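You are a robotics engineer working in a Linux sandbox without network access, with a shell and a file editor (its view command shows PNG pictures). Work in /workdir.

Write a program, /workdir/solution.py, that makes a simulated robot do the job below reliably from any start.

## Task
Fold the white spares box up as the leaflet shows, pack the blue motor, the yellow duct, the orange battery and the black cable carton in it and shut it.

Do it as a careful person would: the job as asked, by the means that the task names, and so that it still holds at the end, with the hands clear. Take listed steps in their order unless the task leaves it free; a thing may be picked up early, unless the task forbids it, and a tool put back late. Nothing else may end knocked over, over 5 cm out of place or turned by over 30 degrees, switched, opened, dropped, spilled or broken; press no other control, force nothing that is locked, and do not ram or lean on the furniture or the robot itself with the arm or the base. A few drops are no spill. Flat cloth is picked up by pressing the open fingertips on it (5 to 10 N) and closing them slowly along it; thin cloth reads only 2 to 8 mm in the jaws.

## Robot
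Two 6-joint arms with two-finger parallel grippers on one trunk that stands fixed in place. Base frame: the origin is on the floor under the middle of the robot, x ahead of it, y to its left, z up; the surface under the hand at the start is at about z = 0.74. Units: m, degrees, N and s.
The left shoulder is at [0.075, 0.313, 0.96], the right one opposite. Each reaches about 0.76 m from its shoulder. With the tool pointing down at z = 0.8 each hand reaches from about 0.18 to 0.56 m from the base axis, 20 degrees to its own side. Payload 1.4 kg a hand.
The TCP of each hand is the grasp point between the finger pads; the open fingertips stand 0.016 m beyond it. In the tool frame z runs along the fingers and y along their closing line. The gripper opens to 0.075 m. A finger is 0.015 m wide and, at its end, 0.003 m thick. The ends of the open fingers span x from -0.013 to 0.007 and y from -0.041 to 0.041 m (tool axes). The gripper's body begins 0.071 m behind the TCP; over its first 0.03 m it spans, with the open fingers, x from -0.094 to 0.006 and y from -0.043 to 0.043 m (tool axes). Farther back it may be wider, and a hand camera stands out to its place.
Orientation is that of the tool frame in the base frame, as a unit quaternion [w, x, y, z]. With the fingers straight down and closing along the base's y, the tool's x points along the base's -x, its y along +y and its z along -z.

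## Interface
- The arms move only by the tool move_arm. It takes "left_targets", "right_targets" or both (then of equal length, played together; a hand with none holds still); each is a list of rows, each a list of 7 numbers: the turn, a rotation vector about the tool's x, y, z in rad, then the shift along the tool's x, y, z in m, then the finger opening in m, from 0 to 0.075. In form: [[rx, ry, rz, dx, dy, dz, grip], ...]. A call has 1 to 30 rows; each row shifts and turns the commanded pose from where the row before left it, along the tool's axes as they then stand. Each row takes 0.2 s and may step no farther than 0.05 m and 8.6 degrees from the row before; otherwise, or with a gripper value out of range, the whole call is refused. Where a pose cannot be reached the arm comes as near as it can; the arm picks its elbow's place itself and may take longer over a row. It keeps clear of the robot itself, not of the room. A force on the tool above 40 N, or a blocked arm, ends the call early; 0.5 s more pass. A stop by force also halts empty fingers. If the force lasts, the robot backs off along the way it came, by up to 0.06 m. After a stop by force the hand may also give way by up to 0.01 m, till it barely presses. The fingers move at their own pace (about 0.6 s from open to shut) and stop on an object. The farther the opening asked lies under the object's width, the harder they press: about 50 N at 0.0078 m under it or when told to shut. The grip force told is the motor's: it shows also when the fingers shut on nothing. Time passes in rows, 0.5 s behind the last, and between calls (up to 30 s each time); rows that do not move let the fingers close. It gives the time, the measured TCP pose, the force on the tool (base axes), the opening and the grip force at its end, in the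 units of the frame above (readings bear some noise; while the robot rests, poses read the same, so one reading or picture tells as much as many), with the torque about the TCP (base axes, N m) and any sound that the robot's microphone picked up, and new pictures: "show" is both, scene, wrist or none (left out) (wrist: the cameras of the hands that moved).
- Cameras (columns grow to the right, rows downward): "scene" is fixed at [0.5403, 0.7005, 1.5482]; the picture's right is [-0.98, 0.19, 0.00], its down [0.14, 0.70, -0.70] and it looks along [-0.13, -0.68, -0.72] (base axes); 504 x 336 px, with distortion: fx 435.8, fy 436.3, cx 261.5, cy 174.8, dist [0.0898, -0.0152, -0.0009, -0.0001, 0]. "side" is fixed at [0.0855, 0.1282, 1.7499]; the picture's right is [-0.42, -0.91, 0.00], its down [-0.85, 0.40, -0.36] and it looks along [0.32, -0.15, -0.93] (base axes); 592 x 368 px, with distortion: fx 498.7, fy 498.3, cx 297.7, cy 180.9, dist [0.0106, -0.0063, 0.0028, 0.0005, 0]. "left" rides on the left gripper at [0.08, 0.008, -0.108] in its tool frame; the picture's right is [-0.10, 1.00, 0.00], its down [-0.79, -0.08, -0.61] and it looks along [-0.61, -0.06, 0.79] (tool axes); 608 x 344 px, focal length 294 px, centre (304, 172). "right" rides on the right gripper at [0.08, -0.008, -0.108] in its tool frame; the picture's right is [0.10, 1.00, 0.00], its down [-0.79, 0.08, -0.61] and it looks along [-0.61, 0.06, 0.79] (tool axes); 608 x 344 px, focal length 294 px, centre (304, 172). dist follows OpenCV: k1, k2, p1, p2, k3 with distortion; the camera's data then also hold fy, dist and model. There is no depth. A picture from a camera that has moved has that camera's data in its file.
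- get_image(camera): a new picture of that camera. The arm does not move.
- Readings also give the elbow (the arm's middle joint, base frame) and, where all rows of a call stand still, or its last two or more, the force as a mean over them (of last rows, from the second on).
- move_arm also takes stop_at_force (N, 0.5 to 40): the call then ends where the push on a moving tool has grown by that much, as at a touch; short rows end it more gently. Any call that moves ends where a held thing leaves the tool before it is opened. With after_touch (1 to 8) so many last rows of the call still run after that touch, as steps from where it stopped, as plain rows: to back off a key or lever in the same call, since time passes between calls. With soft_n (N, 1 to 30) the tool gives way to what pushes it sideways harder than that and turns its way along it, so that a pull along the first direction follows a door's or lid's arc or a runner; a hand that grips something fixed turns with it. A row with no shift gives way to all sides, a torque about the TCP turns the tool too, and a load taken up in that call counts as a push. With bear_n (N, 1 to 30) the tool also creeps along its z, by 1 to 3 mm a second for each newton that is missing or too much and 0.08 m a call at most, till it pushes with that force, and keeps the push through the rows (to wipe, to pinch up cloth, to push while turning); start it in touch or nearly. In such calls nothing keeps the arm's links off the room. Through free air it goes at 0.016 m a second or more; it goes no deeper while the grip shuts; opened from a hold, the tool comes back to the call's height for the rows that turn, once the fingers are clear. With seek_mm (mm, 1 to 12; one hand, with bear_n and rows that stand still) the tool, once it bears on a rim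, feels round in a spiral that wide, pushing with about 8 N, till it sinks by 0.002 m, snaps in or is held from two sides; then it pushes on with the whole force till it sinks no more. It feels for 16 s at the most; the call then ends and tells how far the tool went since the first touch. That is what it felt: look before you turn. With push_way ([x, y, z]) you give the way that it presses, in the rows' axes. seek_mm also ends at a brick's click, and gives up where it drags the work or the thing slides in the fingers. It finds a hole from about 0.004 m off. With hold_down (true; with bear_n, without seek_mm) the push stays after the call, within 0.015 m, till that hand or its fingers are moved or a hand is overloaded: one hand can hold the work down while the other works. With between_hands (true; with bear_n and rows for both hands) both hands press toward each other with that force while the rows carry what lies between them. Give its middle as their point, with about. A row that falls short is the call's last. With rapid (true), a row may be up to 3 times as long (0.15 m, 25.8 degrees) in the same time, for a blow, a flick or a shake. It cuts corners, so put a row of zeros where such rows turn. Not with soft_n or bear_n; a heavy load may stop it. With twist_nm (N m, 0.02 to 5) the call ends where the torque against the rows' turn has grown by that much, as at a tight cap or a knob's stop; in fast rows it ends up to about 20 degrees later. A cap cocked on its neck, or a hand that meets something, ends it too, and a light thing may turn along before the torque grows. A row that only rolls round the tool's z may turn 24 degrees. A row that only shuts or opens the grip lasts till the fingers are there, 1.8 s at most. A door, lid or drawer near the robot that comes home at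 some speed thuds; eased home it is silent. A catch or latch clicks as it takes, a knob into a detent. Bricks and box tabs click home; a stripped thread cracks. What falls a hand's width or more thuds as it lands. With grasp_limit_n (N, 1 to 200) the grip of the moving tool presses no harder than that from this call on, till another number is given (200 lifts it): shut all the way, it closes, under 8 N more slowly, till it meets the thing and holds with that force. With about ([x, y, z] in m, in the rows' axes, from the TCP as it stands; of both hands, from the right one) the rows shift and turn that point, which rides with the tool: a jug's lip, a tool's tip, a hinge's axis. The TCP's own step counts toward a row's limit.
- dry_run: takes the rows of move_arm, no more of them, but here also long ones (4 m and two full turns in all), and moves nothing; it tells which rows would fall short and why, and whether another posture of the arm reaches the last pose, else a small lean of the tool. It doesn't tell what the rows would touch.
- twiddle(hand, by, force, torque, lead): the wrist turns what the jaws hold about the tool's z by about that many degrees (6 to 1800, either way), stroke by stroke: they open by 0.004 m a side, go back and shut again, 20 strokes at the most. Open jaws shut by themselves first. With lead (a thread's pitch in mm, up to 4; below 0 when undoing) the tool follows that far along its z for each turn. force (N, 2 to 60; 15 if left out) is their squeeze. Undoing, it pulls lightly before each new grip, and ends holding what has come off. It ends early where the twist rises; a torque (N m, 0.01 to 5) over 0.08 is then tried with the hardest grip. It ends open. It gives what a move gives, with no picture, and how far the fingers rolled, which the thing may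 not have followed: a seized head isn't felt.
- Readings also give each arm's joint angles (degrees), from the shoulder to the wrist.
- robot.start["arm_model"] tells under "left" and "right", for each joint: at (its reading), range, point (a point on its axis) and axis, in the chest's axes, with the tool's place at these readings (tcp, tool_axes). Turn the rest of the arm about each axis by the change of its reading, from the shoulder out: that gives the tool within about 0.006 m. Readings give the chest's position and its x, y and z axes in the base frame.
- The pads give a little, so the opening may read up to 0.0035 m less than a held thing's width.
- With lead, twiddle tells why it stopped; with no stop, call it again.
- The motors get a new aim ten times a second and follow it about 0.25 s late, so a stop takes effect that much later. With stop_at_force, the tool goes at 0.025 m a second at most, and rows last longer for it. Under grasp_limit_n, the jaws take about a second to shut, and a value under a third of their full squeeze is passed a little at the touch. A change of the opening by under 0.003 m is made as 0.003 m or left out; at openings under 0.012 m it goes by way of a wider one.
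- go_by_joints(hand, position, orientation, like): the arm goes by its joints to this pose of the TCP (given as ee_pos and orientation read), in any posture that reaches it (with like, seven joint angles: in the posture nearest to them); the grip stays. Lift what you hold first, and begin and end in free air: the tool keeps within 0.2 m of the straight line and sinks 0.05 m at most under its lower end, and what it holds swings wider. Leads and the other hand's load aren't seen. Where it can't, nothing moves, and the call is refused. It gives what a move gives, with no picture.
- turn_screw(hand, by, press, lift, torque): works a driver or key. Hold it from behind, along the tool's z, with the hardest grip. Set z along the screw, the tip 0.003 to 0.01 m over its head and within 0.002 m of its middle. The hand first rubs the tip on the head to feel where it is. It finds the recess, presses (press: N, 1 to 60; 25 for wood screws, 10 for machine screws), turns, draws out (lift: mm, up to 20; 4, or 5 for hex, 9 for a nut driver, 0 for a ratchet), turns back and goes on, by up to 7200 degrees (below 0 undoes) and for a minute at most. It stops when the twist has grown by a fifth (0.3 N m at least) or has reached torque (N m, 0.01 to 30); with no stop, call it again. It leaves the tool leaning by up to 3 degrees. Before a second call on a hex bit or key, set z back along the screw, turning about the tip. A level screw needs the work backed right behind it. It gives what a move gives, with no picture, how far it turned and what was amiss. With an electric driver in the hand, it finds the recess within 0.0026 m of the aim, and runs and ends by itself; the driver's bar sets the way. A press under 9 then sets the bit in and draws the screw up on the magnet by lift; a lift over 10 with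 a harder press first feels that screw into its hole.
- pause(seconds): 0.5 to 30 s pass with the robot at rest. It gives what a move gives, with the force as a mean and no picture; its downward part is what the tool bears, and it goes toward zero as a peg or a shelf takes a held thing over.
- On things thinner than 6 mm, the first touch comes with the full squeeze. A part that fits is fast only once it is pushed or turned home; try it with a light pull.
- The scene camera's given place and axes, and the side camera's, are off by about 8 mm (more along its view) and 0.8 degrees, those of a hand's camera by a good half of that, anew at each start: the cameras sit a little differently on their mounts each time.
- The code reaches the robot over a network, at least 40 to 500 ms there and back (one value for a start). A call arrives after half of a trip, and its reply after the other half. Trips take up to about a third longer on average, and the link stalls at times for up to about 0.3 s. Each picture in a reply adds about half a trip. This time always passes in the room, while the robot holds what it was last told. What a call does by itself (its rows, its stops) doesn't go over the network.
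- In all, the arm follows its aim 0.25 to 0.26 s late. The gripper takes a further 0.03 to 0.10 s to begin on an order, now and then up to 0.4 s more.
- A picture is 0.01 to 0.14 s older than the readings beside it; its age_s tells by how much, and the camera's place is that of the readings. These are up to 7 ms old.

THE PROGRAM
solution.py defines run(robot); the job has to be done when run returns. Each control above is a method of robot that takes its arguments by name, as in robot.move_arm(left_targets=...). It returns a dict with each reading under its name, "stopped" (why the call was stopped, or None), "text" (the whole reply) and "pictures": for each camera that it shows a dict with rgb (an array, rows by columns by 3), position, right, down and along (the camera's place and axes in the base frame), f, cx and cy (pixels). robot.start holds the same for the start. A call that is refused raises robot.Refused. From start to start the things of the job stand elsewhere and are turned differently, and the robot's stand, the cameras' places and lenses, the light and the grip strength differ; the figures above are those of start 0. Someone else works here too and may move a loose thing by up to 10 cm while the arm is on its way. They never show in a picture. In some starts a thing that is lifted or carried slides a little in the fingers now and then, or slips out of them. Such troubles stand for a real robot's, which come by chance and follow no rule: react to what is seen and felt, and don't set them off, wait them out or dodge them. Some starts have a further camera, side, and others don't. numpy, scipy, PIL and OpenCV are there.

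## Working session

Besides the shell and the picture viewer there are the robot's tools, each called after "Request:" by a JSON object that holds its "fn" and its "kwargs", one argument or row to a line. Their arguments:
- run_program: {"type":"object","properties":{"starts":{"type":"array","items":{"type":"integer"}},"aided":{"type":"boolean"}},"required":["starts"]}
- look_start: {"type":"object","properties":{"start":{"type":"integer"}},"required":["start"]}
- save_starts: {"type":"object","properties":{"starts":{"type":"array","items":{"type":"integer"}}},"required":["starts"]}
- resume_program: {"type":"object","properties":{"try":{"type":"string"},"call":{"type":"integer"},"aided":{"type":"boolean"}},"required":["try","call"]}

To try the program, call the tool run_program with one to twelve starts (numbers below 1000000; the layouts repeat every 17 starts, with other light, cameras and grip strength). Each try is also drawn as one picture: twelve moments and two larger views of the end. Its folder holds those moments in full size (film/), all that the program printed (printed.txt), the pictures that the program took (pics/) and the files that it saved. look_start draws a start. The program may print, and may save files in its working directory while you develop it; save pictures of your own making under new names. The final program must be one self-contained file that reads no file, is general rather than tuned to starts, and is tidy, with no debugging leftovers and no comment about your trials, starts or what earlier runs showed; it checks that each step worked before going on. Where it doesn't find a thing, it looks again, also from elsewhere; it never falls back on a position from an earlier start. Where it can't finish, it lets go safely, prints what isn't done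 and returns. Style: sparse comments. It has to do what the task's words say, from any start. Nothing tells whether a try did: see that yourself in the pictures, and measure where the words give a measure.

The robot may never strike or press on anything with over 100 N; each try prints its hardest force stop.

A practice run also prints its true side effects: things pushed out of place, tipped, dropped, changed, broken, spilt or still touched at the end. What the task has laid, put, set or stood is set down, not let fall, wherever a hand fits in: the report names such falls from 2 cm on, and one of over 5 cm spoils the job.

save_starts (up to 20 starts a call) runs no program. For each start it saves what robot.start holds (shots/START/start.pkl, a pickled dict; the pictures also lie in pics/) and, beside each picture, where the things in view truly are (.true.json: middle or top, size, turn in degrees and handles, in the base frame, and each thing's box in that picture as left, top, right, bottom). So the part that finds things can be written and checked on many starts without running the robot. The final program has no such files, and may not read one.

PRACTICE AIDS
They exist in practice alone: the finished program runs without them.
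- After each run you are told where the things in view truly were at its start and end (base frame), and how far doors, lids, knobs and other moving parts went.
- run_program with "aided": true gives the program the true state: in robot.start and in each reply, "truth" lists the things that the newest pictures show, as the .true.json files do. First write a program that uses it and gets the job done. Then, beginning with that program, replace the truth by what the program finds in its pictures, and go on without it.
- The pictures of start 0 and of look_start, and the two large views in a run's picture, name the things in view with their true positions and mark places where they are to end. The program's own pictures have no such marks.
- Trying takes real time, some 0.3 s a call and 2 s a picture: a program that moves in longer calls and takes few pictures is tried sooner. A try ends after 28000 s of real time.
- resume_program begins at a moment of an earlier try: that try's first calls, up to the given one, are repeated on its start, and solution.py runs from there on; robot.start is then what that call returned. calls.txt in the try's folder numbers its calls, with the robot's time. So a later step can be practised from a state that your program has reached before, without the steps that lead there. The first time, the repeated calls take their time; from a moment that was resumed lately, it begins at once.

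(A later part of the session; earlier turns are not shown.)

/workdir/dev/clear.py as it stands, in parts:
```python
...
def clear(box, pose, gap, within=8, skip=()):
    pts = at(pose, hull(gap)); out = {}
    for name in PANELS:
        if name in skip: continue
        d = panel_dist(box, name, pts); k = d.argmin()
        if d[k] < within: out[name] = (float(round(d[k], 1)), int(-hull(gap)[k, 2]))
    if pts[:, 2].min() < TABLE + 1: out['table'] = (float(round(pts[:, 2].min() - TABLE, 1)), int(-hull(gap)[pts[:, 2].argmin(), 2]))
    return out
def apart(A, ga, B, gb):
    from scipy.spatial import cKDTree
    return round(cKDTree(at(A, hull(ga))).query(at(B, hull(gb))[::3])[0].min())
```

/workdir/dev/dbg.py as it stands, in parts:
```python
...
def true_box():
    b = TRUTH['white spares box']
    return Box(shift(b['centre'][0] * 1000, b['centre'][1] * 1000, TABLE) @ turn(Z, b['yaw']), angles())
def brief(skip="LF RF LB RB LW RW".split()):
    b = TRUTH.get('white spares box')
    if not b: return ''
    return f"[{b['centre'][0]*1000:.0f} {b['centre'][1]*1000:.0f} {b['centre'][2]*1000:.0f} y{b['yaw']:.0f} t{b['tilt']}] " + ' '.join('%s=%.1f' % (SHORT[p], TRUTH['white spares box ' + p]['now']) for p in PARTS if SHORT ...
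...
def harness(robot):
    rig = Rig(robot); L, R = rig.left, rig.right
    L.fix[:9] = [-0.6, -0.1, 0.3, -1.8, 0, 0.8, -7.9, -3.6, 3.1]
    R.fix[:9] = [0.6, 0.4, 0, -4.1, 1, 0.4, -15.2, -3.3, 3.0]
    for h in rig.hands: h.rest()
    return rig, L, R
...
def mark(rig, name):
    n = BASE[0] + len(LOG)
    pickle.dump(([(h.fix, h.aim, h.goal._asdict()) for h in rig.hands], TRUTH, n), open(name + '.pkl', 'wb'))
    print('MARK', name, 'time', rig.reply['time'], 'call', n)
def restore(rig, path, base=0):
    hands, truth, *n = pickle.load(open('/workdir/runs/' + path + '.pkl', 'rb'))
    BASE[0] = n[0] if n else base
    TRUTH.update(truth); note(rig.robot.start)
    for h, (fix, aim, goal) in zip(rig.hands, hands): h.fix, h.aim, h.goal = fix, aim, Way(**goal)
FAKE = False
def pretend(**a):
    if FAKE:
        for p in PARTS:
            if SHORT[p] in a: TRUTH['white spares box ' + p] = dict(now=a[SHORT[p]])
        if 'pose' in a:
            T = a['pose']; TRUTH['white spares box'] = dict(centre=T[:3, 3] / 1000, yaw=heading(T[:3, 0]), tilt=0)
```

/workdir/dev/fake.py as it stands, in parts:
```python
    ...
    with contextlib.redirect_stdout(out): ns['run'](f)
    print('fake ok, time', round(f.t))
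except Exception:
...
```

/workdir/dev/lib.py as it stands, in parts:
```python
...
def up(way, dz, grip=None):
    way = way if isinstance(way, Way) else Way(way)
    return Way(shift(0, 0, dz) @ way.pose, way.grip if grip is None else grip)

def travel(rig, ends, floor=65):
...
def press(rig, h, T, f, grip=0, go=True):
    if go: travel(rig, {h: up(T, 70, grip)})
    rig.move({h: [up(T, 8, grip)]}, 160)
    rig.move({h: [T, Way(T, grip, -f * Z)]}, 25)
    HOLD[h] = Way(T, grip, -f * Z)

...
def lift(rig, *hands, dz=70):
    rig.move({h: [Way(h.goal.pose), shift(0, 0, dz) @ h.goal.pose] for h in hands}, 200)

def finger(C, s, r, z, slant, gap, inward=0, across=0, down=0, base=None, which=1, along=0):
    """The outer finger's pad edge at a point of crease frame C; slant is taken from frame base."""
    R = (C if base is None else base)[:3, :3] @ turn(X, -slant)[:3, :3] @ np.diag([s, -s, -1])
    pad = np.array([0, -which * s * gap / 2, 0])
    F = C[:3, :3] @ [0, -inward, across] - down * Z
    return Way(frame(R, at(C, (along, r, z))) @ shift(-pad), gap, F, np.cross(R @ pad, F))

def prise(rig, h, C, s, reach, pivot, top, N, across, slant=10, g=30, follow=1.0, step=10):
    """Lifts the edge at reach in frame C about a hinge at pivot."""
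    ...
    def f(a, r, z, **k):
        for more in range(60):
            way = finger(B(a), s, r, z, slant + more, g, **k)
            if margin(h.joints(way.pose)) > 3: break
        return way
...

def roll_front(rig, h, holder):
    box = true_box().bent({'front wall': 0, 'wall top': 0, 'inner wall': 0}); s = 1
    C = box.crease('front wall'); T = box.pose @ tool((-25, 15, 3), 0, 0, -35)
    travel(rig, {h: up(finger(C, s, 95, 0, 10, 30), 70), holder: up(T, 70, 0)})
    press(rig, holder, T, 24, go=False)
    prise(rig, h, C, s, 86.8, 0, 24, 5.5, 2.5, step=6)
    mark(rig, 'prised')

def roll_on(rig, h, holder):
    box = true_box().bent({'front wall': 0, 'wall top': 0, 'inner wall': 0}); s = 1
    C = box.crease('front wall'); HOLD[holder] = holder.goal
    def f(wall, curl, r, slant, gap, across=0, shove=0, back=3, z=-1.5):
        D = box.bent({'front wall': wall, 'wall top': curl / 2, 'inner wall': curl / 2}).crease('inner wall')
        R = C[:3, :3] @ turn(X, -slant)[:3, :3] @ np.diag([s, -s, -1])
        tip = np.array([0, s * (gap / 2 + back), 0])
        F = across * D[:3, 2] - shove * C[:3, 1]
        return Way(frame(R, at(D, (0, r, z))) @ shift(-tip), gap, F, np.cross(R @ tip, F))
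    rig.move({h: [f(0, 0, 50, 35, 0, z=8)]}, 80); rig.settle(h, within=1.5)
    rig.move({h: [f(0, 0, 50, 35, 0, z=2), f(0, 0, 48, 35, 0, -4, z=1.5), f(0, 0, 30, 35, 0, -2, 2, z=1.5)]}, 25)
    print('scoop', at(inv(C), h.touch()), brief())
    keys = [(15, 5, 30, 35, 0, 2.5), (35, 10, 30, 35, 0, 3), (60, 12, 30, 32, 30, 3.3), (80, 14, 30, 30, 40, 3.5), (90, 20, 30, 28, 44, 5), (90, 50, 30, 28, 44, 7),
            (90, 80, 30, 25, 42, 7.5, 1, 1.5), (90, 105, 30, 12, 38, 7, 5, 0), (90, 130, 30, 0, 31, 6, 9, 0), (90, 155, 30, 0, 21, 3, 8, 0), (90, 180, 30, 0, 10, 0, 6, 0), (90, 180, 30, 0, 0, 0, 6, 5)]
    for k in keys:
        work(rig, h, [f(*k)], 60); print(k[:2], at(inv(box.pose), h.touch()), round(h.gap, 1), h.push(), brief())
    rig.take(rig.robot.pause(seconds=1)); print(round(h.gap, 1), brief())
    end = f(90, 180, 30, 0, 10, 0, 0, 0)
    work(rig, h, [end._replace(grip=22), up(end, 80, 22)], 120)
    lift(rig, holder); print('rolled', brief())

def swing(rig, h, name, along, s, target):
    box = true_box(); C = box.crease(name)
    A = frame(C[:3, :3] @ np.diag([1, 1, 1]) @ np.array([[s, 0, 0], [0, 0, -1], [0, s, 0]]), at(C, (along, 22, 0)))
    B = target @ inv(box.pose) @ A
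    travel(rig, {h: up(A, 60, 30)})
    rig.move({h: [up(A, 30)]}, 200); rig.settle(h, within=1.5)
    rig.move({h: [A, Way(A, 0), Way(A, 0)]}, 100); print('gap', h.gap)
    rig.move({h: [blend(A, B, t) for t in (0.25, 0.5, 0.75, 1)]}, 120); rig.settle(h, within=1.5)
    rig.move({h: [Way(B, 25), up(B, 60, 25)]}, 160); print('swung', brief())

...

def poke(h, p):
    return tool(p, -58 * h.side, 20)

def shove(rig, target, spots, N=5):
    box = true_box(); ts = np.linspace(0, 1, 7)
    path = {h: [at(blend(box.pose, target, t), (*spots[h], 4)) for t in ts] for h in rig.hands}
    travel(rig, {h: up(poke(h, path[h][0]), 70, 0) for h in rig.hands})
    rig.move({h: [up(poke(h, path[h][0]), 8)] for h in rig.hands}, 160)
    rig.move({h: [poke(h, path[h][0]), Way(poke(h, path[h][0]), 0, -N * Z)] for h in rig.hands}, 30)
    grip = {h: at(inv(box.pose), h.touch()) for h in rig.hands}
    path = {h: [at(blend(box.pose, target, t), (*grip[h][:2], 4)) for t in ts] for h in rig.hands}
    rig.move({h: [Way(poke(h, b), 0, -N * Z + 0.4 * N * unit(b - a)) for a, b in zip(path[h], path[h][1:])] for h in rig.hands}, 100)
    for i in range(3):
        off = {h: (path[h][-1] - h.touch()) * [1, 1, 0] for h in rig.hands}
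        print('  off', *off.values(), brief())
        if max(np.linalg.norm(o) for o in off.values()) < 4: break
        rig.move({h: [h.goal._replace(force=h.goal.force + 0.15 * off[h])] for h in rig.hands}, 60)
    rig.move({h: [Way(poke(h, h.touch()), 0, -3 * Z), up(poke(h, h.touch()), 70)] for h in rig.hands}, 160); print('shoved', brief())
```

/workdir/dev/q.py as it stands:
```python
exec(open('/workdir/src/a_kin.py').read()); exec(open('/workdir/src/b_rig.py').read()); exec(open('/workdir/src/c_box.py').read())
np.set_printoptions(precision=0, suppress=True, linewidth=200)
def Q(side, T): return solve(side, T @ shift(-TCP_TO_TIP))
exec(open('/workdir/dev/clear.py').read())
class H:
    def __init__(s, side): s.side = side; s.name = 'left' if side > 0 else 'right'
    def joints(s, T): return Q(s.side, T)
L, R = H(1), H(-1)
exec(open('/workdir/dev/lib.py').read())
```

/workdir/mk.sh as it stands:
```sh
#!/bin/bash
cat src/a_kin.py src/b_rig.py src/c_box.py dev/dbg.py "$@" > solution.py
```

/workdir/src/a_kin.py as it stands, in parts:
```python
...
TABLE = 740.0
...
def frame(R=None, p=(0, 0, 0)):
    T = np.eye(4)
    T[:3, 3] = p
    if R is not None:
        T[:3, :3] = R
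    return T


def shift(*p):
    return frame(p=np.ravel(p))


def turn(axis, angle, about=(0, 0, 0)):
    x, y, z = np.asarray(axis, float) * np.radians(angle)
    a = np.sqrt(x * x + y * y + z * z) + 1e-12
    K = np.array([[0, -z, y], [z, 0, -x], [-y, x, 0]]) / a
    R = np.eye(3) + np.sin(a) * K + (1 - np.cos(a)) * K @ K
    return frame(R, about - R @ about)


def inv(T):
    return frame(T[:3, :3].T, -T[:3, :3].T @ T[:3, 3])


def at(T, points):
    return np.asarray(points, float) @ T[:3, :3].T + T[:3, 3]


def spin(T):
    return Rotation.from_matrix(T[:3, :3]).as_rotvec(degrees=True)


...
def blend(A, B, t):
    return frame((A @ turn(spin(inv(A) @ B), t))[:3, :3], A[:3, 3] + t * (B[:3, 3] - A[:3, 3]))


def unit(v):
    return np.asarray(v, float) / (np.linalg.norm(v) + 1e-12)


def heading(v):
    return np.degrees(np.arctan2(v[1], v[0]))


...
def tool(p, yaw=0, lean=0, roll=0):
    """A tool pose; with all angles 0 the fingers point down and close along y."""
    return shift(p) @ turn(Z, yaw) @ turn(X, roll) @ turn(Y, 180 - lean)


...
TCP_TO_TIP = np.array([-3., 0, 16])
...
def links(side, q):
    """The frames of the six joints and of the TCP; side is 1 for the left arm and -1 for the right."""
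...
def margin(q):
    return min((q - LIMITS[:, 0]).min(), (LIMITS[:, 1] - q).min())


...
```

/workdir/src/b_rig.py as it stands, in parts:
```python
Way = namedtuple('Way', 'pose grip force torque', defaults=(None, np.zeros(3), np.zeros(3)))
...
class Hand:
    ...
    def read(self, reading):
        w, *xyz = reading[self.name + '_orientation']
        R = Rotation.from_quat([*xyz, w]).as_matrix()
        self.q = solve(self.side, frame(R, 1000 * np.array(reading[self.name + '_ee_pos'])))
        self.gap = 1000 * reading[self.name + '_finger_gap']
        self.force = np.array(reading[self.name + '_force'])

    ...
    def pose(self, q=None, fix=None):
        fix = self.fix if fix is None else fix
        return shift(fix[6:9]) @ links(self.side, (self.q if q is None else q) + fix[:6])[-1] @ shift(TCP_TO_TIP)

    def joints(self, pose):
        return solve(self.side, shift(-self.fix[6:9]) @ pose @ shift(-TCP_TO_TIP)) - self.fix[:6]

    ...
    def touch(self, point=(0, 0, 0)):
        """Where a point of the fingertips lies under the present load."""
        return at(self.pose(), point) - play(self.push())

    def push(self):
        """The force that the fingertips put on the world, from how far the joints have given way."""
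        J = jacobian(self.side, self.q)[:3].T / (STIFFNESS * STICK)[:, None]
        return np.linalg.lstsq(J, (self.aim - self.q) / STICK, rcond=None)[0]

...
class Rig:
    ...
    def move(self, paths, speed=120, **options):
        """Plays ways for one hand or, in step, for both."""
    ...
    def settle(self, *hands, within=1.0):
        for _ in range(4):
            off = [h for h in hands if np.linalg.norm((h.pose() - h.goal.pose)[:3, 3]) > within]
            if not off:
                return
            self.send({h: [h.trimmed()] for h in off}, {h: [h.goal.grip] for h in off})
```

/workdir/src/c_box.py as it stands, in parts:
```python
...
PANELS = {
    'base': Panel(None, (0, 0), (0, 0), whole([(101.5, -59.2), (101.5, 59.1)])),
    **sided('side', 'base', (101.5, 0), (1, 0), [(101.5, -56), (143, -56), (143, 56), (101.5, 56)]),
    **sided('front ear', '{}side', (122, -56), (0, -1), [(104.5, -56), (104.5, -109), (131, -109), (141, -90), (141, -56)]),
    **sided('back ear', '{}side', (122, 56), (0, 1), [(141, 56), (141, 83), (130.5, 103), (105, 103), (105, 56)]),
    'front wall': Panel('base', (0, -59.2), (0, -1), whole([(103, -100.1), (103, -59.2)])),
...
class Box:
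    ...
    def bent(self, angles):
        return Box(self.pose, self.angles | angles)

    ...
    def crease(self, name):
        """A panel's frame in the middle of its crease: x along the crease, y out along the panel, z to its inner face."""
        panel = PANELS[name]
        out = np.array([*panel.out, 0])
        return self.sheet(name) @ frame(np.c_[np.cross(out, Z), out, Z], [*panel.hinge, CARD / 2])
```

Request:
{"fn": "resume_program", "kwargs": {
  "try": "026_start13",
  "call": 148,
  "aided": true
}}

```text
start 13: the program ran to its end; ended at 335 s after 39 calls; force stops 1, the hardest at 40 N; side effects: none; picture: runs/030_start13/film.png
truly, at the start (base frame, m): white spares box middle [0.365, 0.034, 0.741], turned -98.0 degrees; blue motor middle [0.445, 0.357, 0.754], turned -2.0 degrees; white spares box inside top [0.367, 0.034, 0.743], turned -98.0 degrees; yellow duct middle [0.388, 0.245, 0.753], turned -75.0 degrees; orange battery middle [0.396, -0.182, 0.75], turned -99.0 degrees; black cable carton middle [0.605, -0.148, 0.749], turned 174.0 degrees; white spares box right side middle [0.347, -0.087, 0.741], turned to 0.0 degrees (shut 90.0, open 0.0); white spares box right front ear middle [0.267, -0.075, 0.741], turned to -0.0 degrees (shut 90.0, open 0.0); white spares box left front ear middle [0.302, 0.166, 0.741], turned to -0.0 degrees (shut 90.0, open 0.0); white spares box left side middle [0.383, 0.155, 0.741], turned to 0.0 degrees (shut 90.0, open 0.0); white spares box right back ear middle [0.426, -0.098, 0.741], turned to 0.0 degrees (shut 90.0, open 0.0); white spares box front wall middle [0.286, 0.045, 0.741], turned to -0.0 degrees (shut 90.0, open 0.0); white spares box left back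 ear middle [0.461, 0.143, 0.741], turned to 0.0 degrees (shut 90.0, open 0.0); white spares box wall top middle [0.263, 0.049, 0.741], turned to -0.0 degrees (shut 90.0, open 0.0); white spares box inner wall middle [0.239, 0.052, 0.741], turned to -0.0 degrees (shut 90.0, open 0.0); white spares box back wall middle [0.444, 0.022, 0.741], turned to -0.0 degrees (shut 90.0, open 0.0)
truly, at the end (base frame, m): white spares box middle [0.381, -0.015, 0.741], turned -29.0 degrees; blue motor middle [0.445, 0.357, 0.754], turned -2.0 degrees; white spares box inside top [0.382, -0.014, 0.743], turned -29.0 degrees; yellow duct middle [0.319, 0.341, 0.753], turned -75.0 degrees; orange battery middle [0.329, -0.253, 0.75], turned 179.0 degrees; black cable carton middle [0.614, -0.151, 0.749], turned 169.0 degrees; white spares box front wall middle [0.342, -0.085, 0.742], turned to 1.4 degrees (shut 90.0, open 0.0); white spares box right front ear middle [0.422, -0.104, 0.765], turned to 84.9 degrees (shut 90.0, open 0.0); white spares box left front ear middle [0.283, -0.028, 0.765], turned to 83.7 degrees (shut 90.0, open 0.0); white spares box wall top middle [0.331, -0.106, 0.743], turned to 1.2 degrees (shut 90.0, open 0.0); white spares box inner wall middle [0.32, -0.126, 0.744], turned to 1.3 degrees (shut 90.0, open 0.0); white spares box right side middle [0.472, -0.066, 0.762], turned to 83.1 degrees (shut 90.0, open 0.0); white spares box left side middle [0.29, 0.035, 0.762], turned to 81.8 degrees (shut 90.0, open 0.0); white spares box right back ear middle [0.48, -0.004, 0.765], turned to 84.8 degrees (shut 90.0, open 0.0); white spares box left back ear middle [0.339, 0.078, 0.765], turned to 76.7 degrees (shut 90.0, open 0.0); white spares box back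 wall middle [0.42, 0.055, 0.742], turned to 0.0 degrees (shut 90.0, open 0.0)
truly, parts that move: white spares box right side turns from 90 (shut) to 0 (open) degrees: 0 at the start, 0 to 83.3 on the way, 83.1 at the end; white spares box right front ear turns from 90 (shut) to 0 (open) degrees: -0 at the start, -0 to 85.2 on the way, 84.9 at the end; white spares box left front ear turns from 90 (shut) to 0 (open) degrees: -0 at the start, -0 to 84.1 on the way, 83.7 at the end; white spares box left side turns from 90 (shut) to 0 (open) degrees: 0 at the start, 0 to 82.5 on the way, 81.8 at the end; white spares box right back ear turns from 90 (shut) to 0 (open) degrees: 0 at the start, 0 to 85.1 on the way, 84.8 at the end; white spares box front wall turns from 90 (shut) to 0 (open) degrees: -0 at the start, -0.1 to 15.1 on the way, 1.4 at the end; white spares box left back ear turns from 90 (shut) to 0 (open) degrees: 0 at the start, 0 to 90.2 on the way, 76.7 at the end; white spares box wall top turns from 90 (shut) to 0 (open) degrees: -0 at the start, -0 to 10.2 on the way, 1.2 at the end
1.8 RS=83.1
MARK e time 288.9 call 156
edge [ 0.3 88.  -1. ] -1.2 [ 2.9  6.9 -6. ] [381 -15 741 y-29 t0] LS=81.8 RS=83.1
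  lift 6 [ 0.4 87.8 -0.7] [ 2.4  5.  -0.1] [ 25.1  31.2 118.1  31.4  86.6  54.3] [381 -15 741 y-29 t0] LS=81.8 RS=83.1 FW=5.2 WT=2.6 IW=2.0
  lift 12 [ 0.8 87.4 -1.1] [ 2.5  4.7 -0.2] [ 26.9  33.7 111.3  40.5  89.8  56. ] [381 -15 741 y-29 t0] LS=81.8 RS=83.1 FW=8.6 WT=5.3 IW=4.4
  lift 18 [ 0.8 86.9 -0.7] [ 2.6  4.8 -0. ] [ 28.9  37.  103.7  49.8  93.   58.1] [381 -15 741 y-29 t0] LS=81.8 RS=83.1 FW=12.3 WT=8.1 IW=6.9
  lift 24 [ 1.1 86.3 -3. ] [2.8 4.8 0.4] [30.5 41.6 95.4 59.  95.8 60.2] [381 -15 741 y-29 t0] LS=81.8 RS=83.1 FW=15.1 WT=10.2 IW=8.8
lifted [381 -15 741 y-29 t0] LS=81.8 RS=83.1 FW=1.5 WT=1.2 IW=1.3
MARK prised time 309.0 call 169
  ! stopped stopped in row 7 (right hand): the force on the tool passed its limit at 40 N (the readings are from after the stop); the commanded pose is now the me
scoop [ 1.  95.2  1.6] [381 -15 741 y-29 t0] LS=81.8 RS=83.1 FW=1.4 WT=1.2 IW=1.3
(15, 5) [   4.3 -125.4   28. ] 0.0 [-0.6 -1.   2.5] [381 -15 741 y-29 t0] LS=81.8 RS=83.1 FW=1.4 WT=1.2 IW=1.3
(35, 10) [   5.6 -103.6   57.6] 0.0 [-1.4 -2.7  4.2] [381 -15 741 y-29 t0] LS=81.8 RS=83.1 FW=1.4 WT=1.2 IW=1.3
(60, 12) [  6.9 -86.8  70.8] 30.4 [-1.1 -1.8  3.2] [381 -15 741 y-29 t0] LS=81.8 RS=83.1 FW=1.4 WT=1.2 IW=1.3
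(80, 14) [  4.4 -66.5  68.2] 40.4 [-1.4 -2.3  4.2] [381 -16 741 y-29 t0] LS=81.8 RS=83.1 FW=1.4 WT=1.2 IW=1.3
(90, 20) [  5.3 -48.9  67.8] 44.4 [-1.1 -1.6  3.3] [381 -16 741 y-29 t0] LS=81.8 RS=83.1 FW=1.4 WT=1.2 IW=1.3
(90, 50) [  3.  -50.   43.7] 44.4 [-0.4 -0.6  2. ] [381 -16 741 y-29 t0] LS=81.8 RS=83.1 FW=1.4 WT=1.2 IW=1.3
(90, 80) [ -0.8 -61.1  17.1] 41.4 [-0.2  0.1  0.8] [381 -16 741 y-29 t0] LS=81.8 RS=83.1 FW=1.4 WT=1.2 IW=1.3
(90, 105) [  4.  -39.3  16. ] 38.4 [-0.3  0.   1.3] [381 -16 741 y-29 t0] LS=81.8 RS=83.1 FW=1.4 WT=1.2 IW=1.3
(90, 130) [  7.8 -10.8  16.2] 30.7 [-0.2  0.1  1.6] [381 -16 741 y-29 t0] LS=81.8 RS=83.1 FW=1.4 WT=1.2 IW=1.3
(90, 155) [  8.8 -10.3  14.2] 20.6 [0.2 0.4 0.9] [381 -16 741 y-29 t0] LS=81.8 RS=83.1 FW=1.4 WT=1.2 IW=1.3
(90, 180) [  9.  -11.   12.8] 9.4 [ 0.4 -0.3  5.6] [381 -16 741 y-29 t0] LS=81.8 RS=83.1 FW=1.4 WT=1.2 IW=1.3
(90, 180) [  9.1 -10.7  13.8] 0.0 [ 0.4 -0.2  5.1] [381 -16 741 y-29 t0] LS=81.8 RS=83.1 FW=1.4 WT=1.2 IW=1.3
0.0 [381 -16 741 y-29 t0] LS=81.8 RS=83.1 FW=1.4 WT=1.2 IW=1.3
rolled [381 -15 741 y-29 t0] LS=81.8 RS=83.1 FW=1.4 WT=1.2 IW=1.3
MARK f time 335.1 call 187
```

```bash
cd /workdir && head -6 runs/030_start13/printed.txt | cut -c1-250; cat > /tmp/t.py <<'EOF'
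exec(open('/workdir/dev/q.py').read())
import pickle
log=pickle.load(open('/workdir/runs/030_start13/log.pkl','rb'))
fix={'left':np.array([-0.6, -0.1, 0.3, -1.8, 0, 0.8, -7.9, -3.6, 3.1]),'right':np.array([0.6, 0.4, 0, -4.1, 1, 0.4, -15.2, -3.3, 3.0])}
for i,e in enumerate(log[:8]):
    b=[t for t in e['truth'] if t['name']=='white spares box'][0]; B=shift(b['centre'][0]*1000,b['centre'][1]*1000,740)@turn(Z,b['yaw'])
    out=[]
    for n,s in (('left',1),('right',-1)):
        q,aim,F,g=e[n]; P=shift(fix[n][6:])@links(s,q+fix[n][:6])[-1]@shift(TCP_TO_TIP)
        out+=[at(inv(B),P[:3,3]),F]
    print(i,B[:2,3],b['yaw'],*out)
EOF
python /tmp/t.py
```

```text
  off [-15.   -2.2  -0. ] [12.9 -0.3 -0. ] [382 -11 741 y-31 t0] LS=82.5 RS=83.1
  off [-6.4 -0.8 -0. ] [-20.4  -1.8  -0. ] [381 -14 741 y-30 t0] LS=82.2 RS=83.1
  off [-1.3  0.5 -0. ] [-13.7   0.9   0. ] [381 -15 741 y-29 t0] LS=81.8 RS=83.1
shoved [381 -15 741 y-29 t0] LS=81.8 RS=83.1
MARK e time 288.9 call 156
edge [ 0.3 88.  -1. ] -1.2 [ 2.9  6.9 -6. ] [381 -15 741 y-29 t0] LS=81.8 RS=83.1
0 [393.  -1.] -95.0 [-72. 114.  71.] [ 5. -3. -0.] [  48. -122.   75.] [ 2.  2. -1.]
1 [393.  -1.] -95.0 [-71. 115.  12.] [-0. -1.  2.] [  49. -125.   11.] [-1.  1.  2.]
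2 [393.  -1.] -95.0 [-71. 113.   7.] [ 0. -1.  9.] [  50. -125.    6.] [-3. -3. 13.]
3 [382. -11.] -31.0 [-108.   70.    5.] [ 6. -2.  2.] [101. -84.   4.] [-9. -1.  8.]
4 [381. -14.] -30.0 [-114.   69.    5.] [6. 0. 3.] [126. -65.   6.] [-1. -1.  2.]
5 [381. -15.] -29.0 [-118.   68.    4.] [6. 2. 5.] [118. -72.   1.] [-1. -1.  3.]
6 [381. -15.] -29.0 [-118.   68.    4.] [4. 0. 4.] [117. -73.   2.] [6. 1. 4.]
7 [381. -15.] -29.0 [-115.   71.   76.] [-1.  0. -2.] [119. -71.  75.] [-1.  0. -1.]
```

View /workdir/runs/030_start13/film.png

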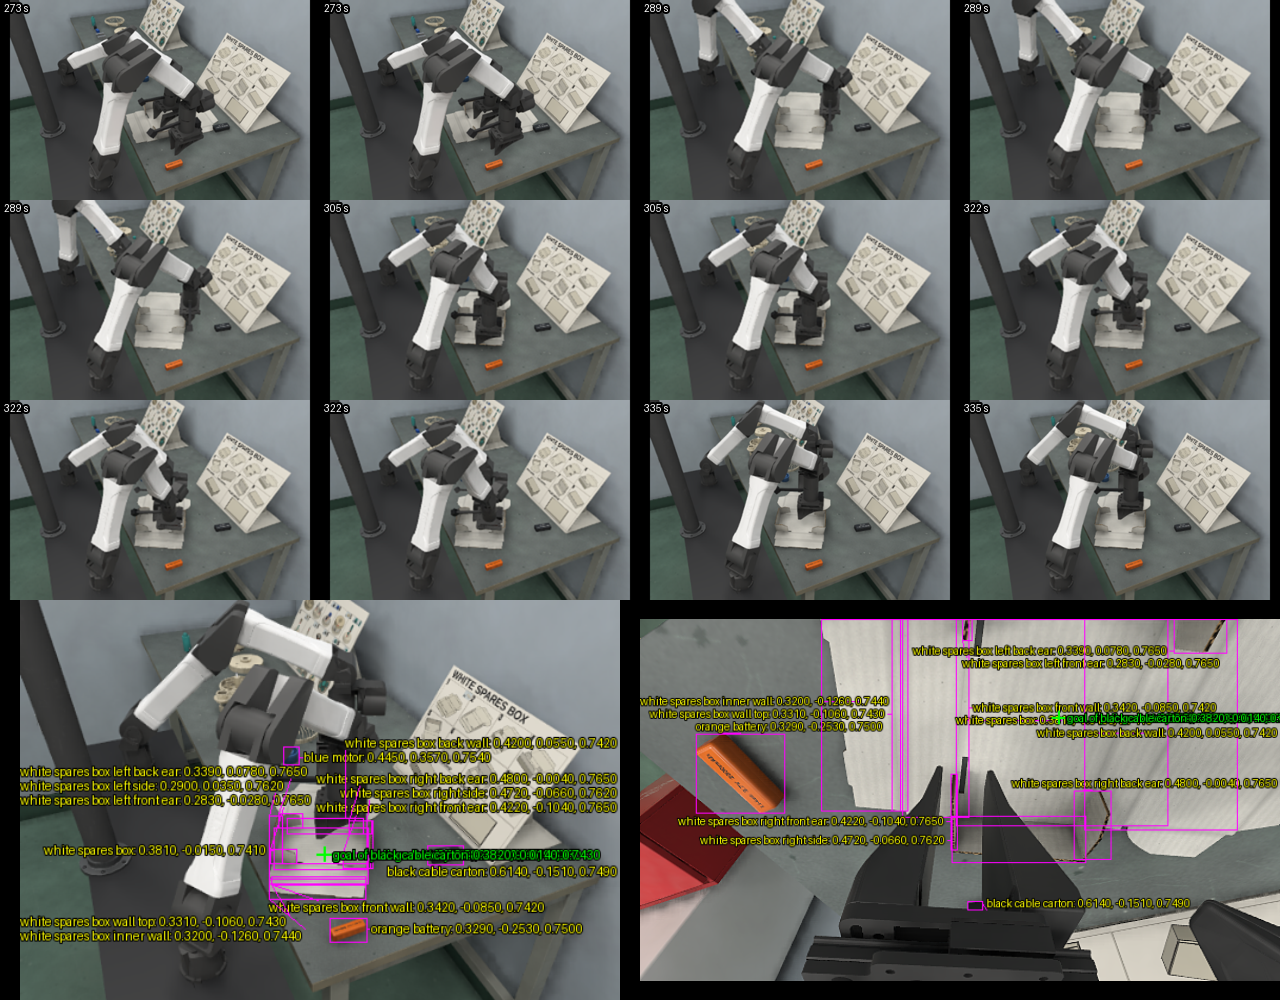

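```bash
cd /workdir && python - <<'EOF'
s=open('/workdir/dev/lib.py').read()
s=s.replace("prise(rig, h, C, s, 86.8, 0, 24, 5.5, 2.5, step=6)","prise(rig, h, C, s, 86.8, 0, 40, 6.5, 2.5, step=8, follow=0.5)")
s=s.replace("way = finger(B(a), s, r, z, slant + more, g, **k)","way = finger(B(a), s, r, z, slant + more + (1 - follow) * a, g, **k)")
a=s.index("    rig.move({h: [f(0, 0, 50, 35, 0, z=8)]}"); b=s.index("    for k in keys:")
s=s[:a]+'''    rig.move({h: [f(0, 0, 52, 35, 0, z=8)]}, 80); rig.settle(h, within=1.5)
    rig.move({h: [f(0, 0, 50, 35, 0, z=4), f(0, 0, 32, 35, 0, 0, 2, z=4)]}, 30)
    print('scoop', at(inv(C), h.touch()), brief())
    keys = [(15, 15, 30, 35, 0, 2.5, 2), (35, 22, 30, 35, 0, 3, 1.5), (60, 24, 30, 32, 10, 3.3, 0.5), (80, 26, 30, 30, 30, 3.5), (90, 30, 30, 28, 44, 5), (90, 55, 30, 28, 44, 7),
            (90, 80, 30, 25, 42, 7.5, 1, 1.5), (90, 105, 30, 12, 38, 7, 5, 0), (90, 130, 30, 0, 31, 6, 9, 0), (90, 155, 30, 0, 21, 3, 8, 0), (90, 180, 30, 0, 10, 0, 6, 0), (90, 180, 30, 0, 0, 0, 6, 5)]
'''+s[b:]
s=s.replace("""    rig.move({h: [Way(poke(h, b), 0, -N * Z + 0.4 * N * unit(b - a)) for a, b in zip(path[h], path[h][1:])] for h in rig.hands}, 100)
    for i in range(3):
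        off = {h: (path[h][-1] - h.touch()) * [1, 1, 0] for h in rig.hands}
        print('  off', *off.values(), brief())
        if max(np.linalg.norm(o) for o in off.values()) < 4: break
        rig.move({h: [h.goal._replace(force=h.goal.force + 0.15 * off[h])] for h in rig.hands}, 60)
""","""    for k in (0, 2, 4):
        rig.move({h: [Way(poke(h, b), 0, -N * Z + 0.45 * N * unit(b - a)) for a, b in zip(path[h][k:k + 2], path[h][k + 1:])] for h in rig.hands}, 100)
        print('  slid', *[at(inv(true_box().pose), h.touch()) - grip[h] for h in rig.hands], *[h.push() for h in rig.hands], brief())
""")
s=s.replace("rig.move({h: [poke(h, path[h][0]), Way(poke(h, path[h][0]), 0, -N * Z)] for h in rig.hands}, 30)","rig.move({h: [poke(h, path[h][0]), Way(poke(h, path[h][0]), 0, -N * Z)] for h in rig.hands}, 25)")
open('/workdir/dev/lib.py','w').write(s)
EOF
cat > dev/e4.py <<'EOF'
def main(robot):
    rig,L,R=harness(robot); restore(rig,'026_start13/d')
    T=shift(385,-10,TABLE)
    shove(rig,T,{L:(-70,115),R:(50,-120)},12); pretend(pose=T)
    if abs(heading(true_box().pose[:3,0]))>6: shove(rig,T,{L:(-70,115),R:(50,-120)},12)
    mark(rig,'e')
    roll_front(rig,R,L)
    roll_on(rig,R,L)
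    mark(rig,'f')
EOF
./mk.sh dev/lib.py dev/e4.py; python dev/fake.py
```

```text
fake ok, time 55
```

Request:
{"fn": "resume_program", "kwargs": {
  "try": "026_start13",
  "call": 148,
  "aided": true
}}

```text
start 13: the program ran to its end; ended at 345 s after 49 calls; force stops 1, the hardest at 40 N; side effects: none; picture: runs/031_start13/film.png
truly, at the start (base frame, m): white spares box middle [0.365, 0.034, 0.741], turned -98.0 degrees; blue motor middle [0.445, 0.357, 0.754], turned -2.0 degrees; white spares box inside top [0.367, 0.034, 0.743], turned -98.0 degrees; yellow duct middle [0.388, 0.245, 0.753], turned -75.0 degrees; orange battery middle [0.396, -0.182, 0.75], turned -99.0 degrees; black cable carton middle [0.605, -0.148, 0.749], turned 174.0 degrees; white spares box right side middle [0.347, -0.087, 0.741], turned to 0.0 degrees (shut 90.0, open 0.0); white spares box right front ear middle [0.267, -0.075, 0.741], turned to -0.0 degrees (shut 90.0, open 0.0); white spares box left front ear middle [0.302, 0.166, 0.741], turned to -0.0 degrees (shut 90.0, open 0.0); white spares box left side middle [0.383, 0.155, 0.741], turned to 0.0 degrees (shut 90.0, open 0.0); white spares box right back ear middle [0.426, -0.098, 0.741], turned to 0.0 degrees (shut 90.0, open 0.0); white spares box front wall middle [0.286, 0.045, 0.741], turned to -0.0 degrees (shut 90.0, open 0.0); white spares box left back ear middle [0.461, 0.143, 0.741], turned to 0.0 degrees (shut 90.0, open 0.0); white spares box wall top middle [0.263, 0.049, 0.741], turned to -0.0 degrees (shut 90.0, open 0.0); white spares box inner wall middle [0.239, 0.052, 0.741], turned to -0.0 degrees (shut 90.0, open 0.0); white spares box back wall middle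 [0.444, 0.022, 0.741], turned to -0.0 degrees (shut 90.0, open 0.0)
truly, at the end (base frame, m): white spares box middle [0.392, -0.009, 0.741], turned -8.0 degrees; blue motor middle [0.445, 0.357, 0.754], turned -2.0 degrees; white spares box inside top [0.392, -0.007, 0.743], turned -8.0 degrees; yellow duct middle [0.319, 0.341, 0.753], turned -75.0 degrees; orange battery middle [0.329, -0.253, 0.75], turned 179.0 degrees; black cable carton middle [0.615, -0.152, 0.749], turned 169.0 degrees; white spares box left back ear middle [0.314, 0.064, 0.768], turned to 76.5 degrees (shut 90.0, open 0.0); white spares box back wall middle [0.403, 0.07, 0.742], turned to 0.1 degrees (shut 90.0, open 0.0); white spares box left side middle [0.284, 0.007, 0.761], turned to 69.9 degrees (shut 90.0, open 0.0); white spares box front wall middle [0.381, -0.088, 0.742], turned to 0.3 degrees (shut 90.0, open 0.0); white spares box left front ear middle [0.3, -0.055, 0.769], turned to 83.4 degrees (shut 90.0, open 0.0); white spares box wall top middle [0.377, -0.111, 0.742], turned to -0.1 degrees (shut 90.0, open 0.0); white spares box right front ear middle [0.462, -0.077, 0.765], turned to 84.8 degrees (shut 90.0, open 0.0); white spares box inner wall middle [0.374, -0.134, 0.742], turned to -0.0 degrees (shut 90.0, open 0.0); white spares box right back ear middle [0.48, 0.037, 0.765], turned to 84.8 degrees (shut 90.0, open 0.0); white spares box right side middle [0.495, -0.023, 0.762], turned to 82.9 degrees (shut 90.0, open 0.0)
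truly, parts that move: white spares box right side turns from 90 (shut) to 0 (open) degrees: 0 at the start, 0 to 83.3 on the way, 82.9 at the end; white spares box right front ear turns from 90 (shut) to 0 (open) degrees: -0 at the start, -0 to 85.2 on the way, 84.8 at the end; white spares box left front ear turns from 90 (shut) to 0 (open) degrees: -0 at the start, -0 to 84.1 on the way, 83.4 at the end; white spares box left side turns from 90 (shut) to 0 (open) degrees: 0 at the start, 0 to 82.5 on the way, 69.9 at the end; white spares box right back ear turns from 90 (shut) to 0 (open) degrees: 0 at the start, 0 to 85.1 on the way, 84.8 at the end; white spares box front wall turns from 90 (shut) to 0 (open) degrees: -0 at the start, -0.2 to 11.2 on the way, 0.3 at the end; white spares box left back ear turns from 90 (shut) to 0 (open) degrees: 0 at the start, 0 to 84.9 on the way, 76.5 at the end; white spares box wall top turns from 90 (shut) to 0 (open) degrees: -0 at the start, -0.2 to 7.9 on the way, -0.1 at the end
0.2] [401 -11 742 y-23 t0] LS=70.3 RS=82.9 WT=0.8
shoved [400 -13 742 y-23 t0] LS=69.9 RS=82.9 WT=0.8
  slid [-14.6  -8.7  -1.3] [4.8 1.2 0. ] [ -4.2  -1.7 -14.9] [  5.4   1.5 -12.5] [398 -11 742 y-20 t0] LS=69.9 RS=82.9
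  slid [-19.2 -10.8  -0.8] [ 6.9  1.9 -0.2] [ -4.   -2.7 -15.8] [  4.7   2.1 -11.3] [396 -9 741 y-14 t0] LS=69.9 RS=82.9
  slid [-21.  -12.1  -0.5] [ 8.8  4.5 -0.2] [ -4.3  -3.4 -15.2] [  4.3   3.1 -11.9] [392 -8 742 y-8 t0] LS=69.9 RS=82.9
shoved [392 -8 742 y-8 t0] LS=69.9 RS=82.9
MARK e time 298.0 call 162
edge [-0.8 87.6 -1.7] -2.2 [ 0.4  8.2 -3. ] [392 -8 741 y-8 t0] LS=69.9 RS=82.9
  lift 8 [-0.9 86.  -3. ] [0.7 5.9 6.2] [ 21.2  39.7 101.8  38.3  84.2  28.9] [392 -8 741 y-8 t0] LS=69.9 RS=82.9 FW=5.4 WT=3.1 IW=2.5
  lift 16 [-0.8 85.9  1. ] [0.5 6.7 1.9] [23.4 39.7 97.7 44.4 87.8 30.8] [392 -8 741 y-8 t0] LS=69.9 RS=82.9 FW=11.2 WT=7.9 IW=6.8
  lift 24 [-3.7 56.3 10.4] [0.1 2.1 4. ] [26.8 41.  92.8 46.2 87.7 34. ] [392 -8 741 y-8 t0] LS=69.9 RS=82.9
  lift 32 [-7.7 48.2 17.3] [-0.4  0.5  3.1] [28.8 42.8 87.5 50.2 89.7 37. ] [392 -8 741 y-8 t0] LS=69.9 RS=82.9
  lift 40 [-7.3 49.  19. ] [-0.4  0.4  2.5] [30.6 45.3 81.8 55.8 92.6 39.3] [392 -8 741 y-8 t0] LS=69.9 RS=82.9
lifted [392 -8 741 y-8 t0] LS=69.9 RS=82.9
MARK prised time 317.3 call 176
scoop [-1.7 78.1  4.4] [392 -8 741 y-8 t0] LS=69.9 RS=82.9
(15, 15) [   4.  -120.6   37.6] 0.0 [-0.5  0.   3. ] [392 -8 741 y-8 t0] LS=69.9 RS=82.9
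(35, 22) [   2.2 -101.3   64.9] 0.0 [-0.1  0.3  2. ] [392 -8 741 y-8 t0] LS=69.9 RS=82.9
(60, 24) [ -0.4 -74.8  77.2] 10.0 [-0.5 -1.6  3.4] [392 -8 741 y-8 t0] LS=69.9 RS=82.9
(80, 26) [ -1.  -61.2  69.5] 29.8 [-0.4 -0.7  2.1] [392 -8 741 y-8 t0] LS=69.9 RS=82.9
(90, 30) [ -1.9 -53.2  60.8] 43.7 [-0.1 -0.1  2. ] [392 -8 741 y-8 t0] LS=69.9 RS=82.9
(90, 55) [ -3.  -51.4  40.1] 43.7 [-0.1  0.   2. ] [392 -8 741 y-8 t0] LS=69.9 RS=82.9
(90, 80) [ -6.  -56.2  20.5] 43.7 [-0.5 -0.1  2.1] [392 -8 741 y-8 t0] LS=69.9 RS=82.9
(90, 105) [ -0.8 -40.2  17.8] 37.7 [-0.6  0.1  2.5] [392 -8 741 y-8 t0] LS=69.9 RS=82.9
(90, 130) [  4.4 -16.7  17.6] 31.0 [-0.4  0.6  2.2] [392 -8 741 y-8 t0] LS=69.9 RS=82.9
(90, 155) [  4.1 -20.   11.1] 20.9 [-0.1  0.6  3.4] [392 -8 741 y-8 t0] LS=69.9 RS=82.9
(90, 180) [  5.9 -19.9  14.1] 9.8 [0.3 0.3 5.8] [392 -8 741 y-8 t0] LS=69.9 RS=82.9
(90, 180) [  5.9 -19.9  14.1] 0.0 [0.2 0.3 6.1] [392 -9 741 y-8 t0] LS=69.9 RS=82.9
0.0 [392 -9 741 y-8 t0] LS=69.9 RS=82.9
rolled [392 -9 741 y-8 t0] LS=69.9 RS=82.9
MARK f time 344.5 call 197
```

```bash
cd /workdir && head -22 $(ls -d runs/* | tail -1)/printed.txt | cut -c1-200
```

```text
  slid [-21.1 -21.7  -1.5] [18.8 15.3 -1.5] [ -4.4   3.2 -11.5] [ 2.9 -5.2 -9.7] [396 -3 742 y-76 t0] LS=82.4 RS=83.1
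  ! stopped stopped in row 3 (left hand): the force on the tool passed its limit at 40 N (the readings are from after the stop); the commanded pose is now the mea
  slid [-29.  -34.9  -2.1] [11.8 10.4 -2.9] [0. 0. 0.] [0. 0. 0.] [407 -7 742 y-69 t0] LS=82.4 RS=83.1
  slid [-49.1 -40.   -2.6] [38.5 28.2 -3.1] [ -5.2  -2.4 -11.2] [  3.7   1.5 -10.2] [401 -11 742 y-23 t0] LS=70.3 RS=82.9 WT=0.8
shoved [400 -13 742 y-23 t0] LS=69.9 RS=82.9 WT=0.8
  slid [-14.6  -8.7  -1.3] [4.8 1.2 0. ] [ -4.2  -1.7 -14.9] [  5.4   1.5 -12.5] [398 -11 742 y-20 t0] LS=69.9 RS=82.9
  slid [-19.2 -10.8  -0.8] [ 6.9  1.9 -0.2] [ -4.   -2.7 -15.8] [  4.7   2.1 -11.3] [396 -9 741 y-14 t0] LS=69.9 RS=82.9
  slid [-21.  -12.1  -0.5] [ 8.8  4.5 -0.2] [ -4.3  -3.4 -15.2] [  4.3   3.1 -11.9] [392 -8 742 y-8 t0] LS=69.9 RS=82.9
shoved [392 -8 742 y-8 t0] LS=69.9 RS=82.9
MARK e time 298.0 call 162
edge [-0.8 87.6 -1.7] -2.2 [ 0.4  8.2 -3. ] [392 -8 741 y-8 t0] LS=69.9 RS=82.9
  lift 8 [-0.9 86.  -3. ] [0.7 5.9 6.2] [ 21.2  39.7 101.8  38.3  84.2  28.9] [392 -8 741 y-8 t0] LS=69.9 RS=82.9 FW=5.4 WT=3.1 IW=2.5
  lift 16 [-0.8 85.9  1. ] [0.5 6.7 1.9] [23.4 39.7 97.7 44.4 87.8 30.8] [392 -8 741 y-8 t0] LS=69.9 RS=82.9 FW=11.2 WT=7.9 IW=6.8
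  lift 24 [-3.7 56.3 10.4] [0.1 2.1 4. ] [26.8 41.  92.8 46.2 87.7 34. ] [392 -8 741 y-8 t0] LS=69.9 RS=82.9
  lift 32 [-7.7 48.2 17.3] [-0.4  0.5  3.1] [28.8 42.8 87.5 50.2 89.7 37. ] [392 -8 741 y-8 t0] LS=69.9 RS=82.9
  lift 40 [-7.3 49.  19. ] [-0.4  0.4  2.5] [30.6 45.3 81.8 55.8 92.6 39.3] [392 -8 741 y-8 t0] LS=69.9 RS=82.9
lifted [392 -8 741 y-8 t0] LS=69.9 RS=82.9
MARK prised time 317.3 call 176
scoop [-1.7 78.1  4.4] [392 -8 741 y-8 t0] LS=69.9 RS=82.9
(15, 15) [   4.  -120.6   37.6] 0.0 [-0.5  0.   3. ] [392 -8 741 y-8 t0] LS=69.9 RS=82.9
(35, 22) [   2.2 -101.3   64.9] 0.0 [-0.1  0.3  2. ] [392 -8 741 y-8 t0] LS=69.9 RS=82.9
(60, 24) [ -0.4 -74.8  77.2] 10.0 [-0.5 -1.6  3.4] [392 -8 741 y-8 t0] LS=69.9 RS=82.9
```

```bash
cd /workdir
python - <<'EOF'
s=open('/workdir/dev/lib.py').read()
a=s.index("def swing("); b=s.index("def poke(")
s=s[:a]+'''def wall_grip(box, name, s, lean, along=0, r=20):
    C = box.crease(name)
    return frame(C[:3, :3] @ np.array([[s, 0, 0], [0, 0, -1], [0, s, 0]]), at(C, (along, r, 0))) @ turn(Y, -lean)

def pinch(rig, h, A):
    travel(rig, {h: up(A, 50, 30)})
    rig.move({h: [up(A, 28)]}, 200); rig.settle(h, within=1.5)
    rig.move({h: [A, Way(A, 0), Way(A, 0)]}, 100); print('gap', h.gap)

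def swing(rig, target):
    for stroke in range(3):
        box = true_box(); options = []; ts = np.linspace(0, 1, 11)
        moves = [blend(box.pose, target, t) @ inv(box.pose) for t in ts]
        for h in rig.hands:
            for name in ('left side', 'right side'):
                for s in (1, -1):
                    for lean in (0, 15, 30, 40):
                        A = wall_grip(box, name, s, lean)
                        room = np.minimum.accumulate([min(margin(h.joints(shift(0, 0, z) @ M @ A)) for z in (0, 50)) for M in moves])
                        n = (room > 4).sum()
                        options.append((n, room[n - 1] - 0.1 * lean, len(options), h, A, name, s, lean))
        n, score, _, h, A, *rest = max(options); print(n, score, h.name, rest)
        B = moves[n - 1] @ A
        pinch(rig, h, A)
        rig.move({h: [M @ A for M in moves[1:n]]}, 120); rig.settle(h, within=1.5)
        rig.move({h: [Way(B, 25), up(B, 50, 25)]}, 160); pretend(pose=moves[n - 1] @ box.pose); print('swung', brief())
        if n == len(ts): break
        travel(rig, {h: tool((330, 280 * h.side, 860), 0, 10)})

def tilt_crack(rig, h, holder, name, top=45):
    box = true_box().bent({name: 0}); C = box.crease(name); sg = np.sign(PANELS[name].out[1])
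    T = box.pose @ tool((-20, sg * 86, 4.5), 0, 0, -35 * sg)
    moves = [C @ turn(X, a) @ inv(C) for a in np.linspace(0, top, 6)]
    options = []
    for side in ('left side', 'right side'):
        for s in (1, -1):
            for lean in (-15, 0, 15, 30, 40):
                A = wall_grip(box, side, s, lean)
                A = shift(-15 * sg * box.pose[:3, 1]) @ A
                room = min(margin(h.joints(P)) for P in [shift(0, 0, 50) @ A] + [M @ A for M in moves])
                options.append((min(room, 20) + 0.2 * lean, len(options), A, side, s, lean, room))
    _, _, A, *rest = max(options); print(rest)
    if FAKE: print('apart', apart(T, 0, moves[-1] @ A, 0), clear(Box(moves[-1] @ box.pose, box.bent({name: top}).angles), T, 0))
    travel(rig, {holder: up(T, 70, 0)})
    pinch(rig, h, A)
    press(rig, holder, T, 20, go=False)
    axis = C[:3, 0]
    for M in moves[1:]:
        rig.move({h: [Way(M @ A, 0, 0 * Z, -250 * axis * np.sign(spin(M) @ axis) * -1)]}, 100); print(h.push(), brief())
    rig.move({h: [M @ A for M in moves[::-1]]}, 120); print('back', brief())
    lift(rig, holder)
    rig.move({h: [Way(A, 25), up(A, 60, 25)]}, 160); print('cracked', brief())

'''+s[b:]
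s=s.replace("moves = [C @ turn(X, a) @ inv(C) for a","moves = [C @ turn(X, -a) @ inv(C) for a").replace("-250 * axis * np.sign(spin(M) @ axis) * -1","-250 * axis")
a=s.index("def roll_front("); b=s.index("    def f(wall, curl")
s=s[:a]+'''def roll_on(rig, h, holder):
    box = true_box().bent({'front wall': 0, 'wall top': 0, 'inner wall': 0}); s = 1
    C = box.crease('front wall'); T = box.pose @ tool((-25, 15, 4.5), 0, 0, -35)
'''+s[b:]
a=s.index("    rig.move({h: [f(0, 0, 52, 35, 0, z=8)]}"); b=s.index("    keys = [(15")
s=s[:a]+'''    travel(rig, {h: up(f(0, 0, 54, 35, 0, z=6), 60), holder: up(T, 70, 0)})
    press(rig, holder, T, 24, go=False)
    rig.move({h: [f(0, 0, 54, 35, 0, z=12)]}, 160); rig.settle(h, within=1.5)
    rig.move({h: [f(0, 0, 50, 35, 0, z=6), f(0, 0, 30, 35, 0, 0, 1, z=6)]}, 50)
    print('scoop', at(inv(C), h.touch()), brief())
'''+s[b:]
s=s.replace("keys = [(15, 15, 30, 35, 0, 2.5, 2), (35, 22, 30, 35, 0, 3, 1.5), (60, 24, 30, 32, 10, 3.3, 0.5),","keys = [(15, 5, 27, 35, 0, 1.5, 1.5), (35, 22, 27, 35, 0, 3, 1), (60, 24, 28, 32, 10, 3.3, 0.5),")
open('/workdir/dev/lib.py','w').write(s)
EOF
cat > dev/e4.py <<'EOF'
def main(robot):
    rig,L,R=harness(robot); restore(rig,'026_start13/d')
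    T=shift(375,-10,TABLE)
    swing(rig,T)
    mark(rig,'e')
    tilt_crack(rig,L,R,'front wall')
    mark(rig,'e2')
    roll_on(rig,R,L)
    mark(rig,'f')
EOF
./mk.sh dev/clear.py dev/lib.py dev/e4.py; sed -i "s/    print('fake ok, time', round(f.t))/    print(out.getvalue() if os.environ.get('V') else '', 'fake ok, time', round(f.t))/" dev/fake.py; V=1 python dev/fake.py | grep -v '^(\|^\[' | cut -c1-200
```

```text
11 32.29680782926827 right ['right side', 1, 40]
gap 0.0
swung [375 -10 740 y0 t0] LS=82.5 RS=83.3
MARK e time 11.8 call 153
apart 29 {'front wall': (-0.2, 0), 'wall top': (7.7, 9)}
gap 0.0
back [375 -10 740 y0 t0] LS=82.5 RS=83.3
cracked [375 -10 740 y0 t0] LS=82.5 RS=83.3
MARK e2 time 39.8 call 167
scoop [ 0.  80.2  4.3] [375 -10 740 y0 t0] LS=82.5 RS=83.3
0.0 [375 -10 740 y0 t0] LS=82.5 RS=83.3
rolled [375 -10 740 y0 t0] LS=82.5 RS=83.3
MARK f time 70.5 call 187
 fake ok, time 71
```

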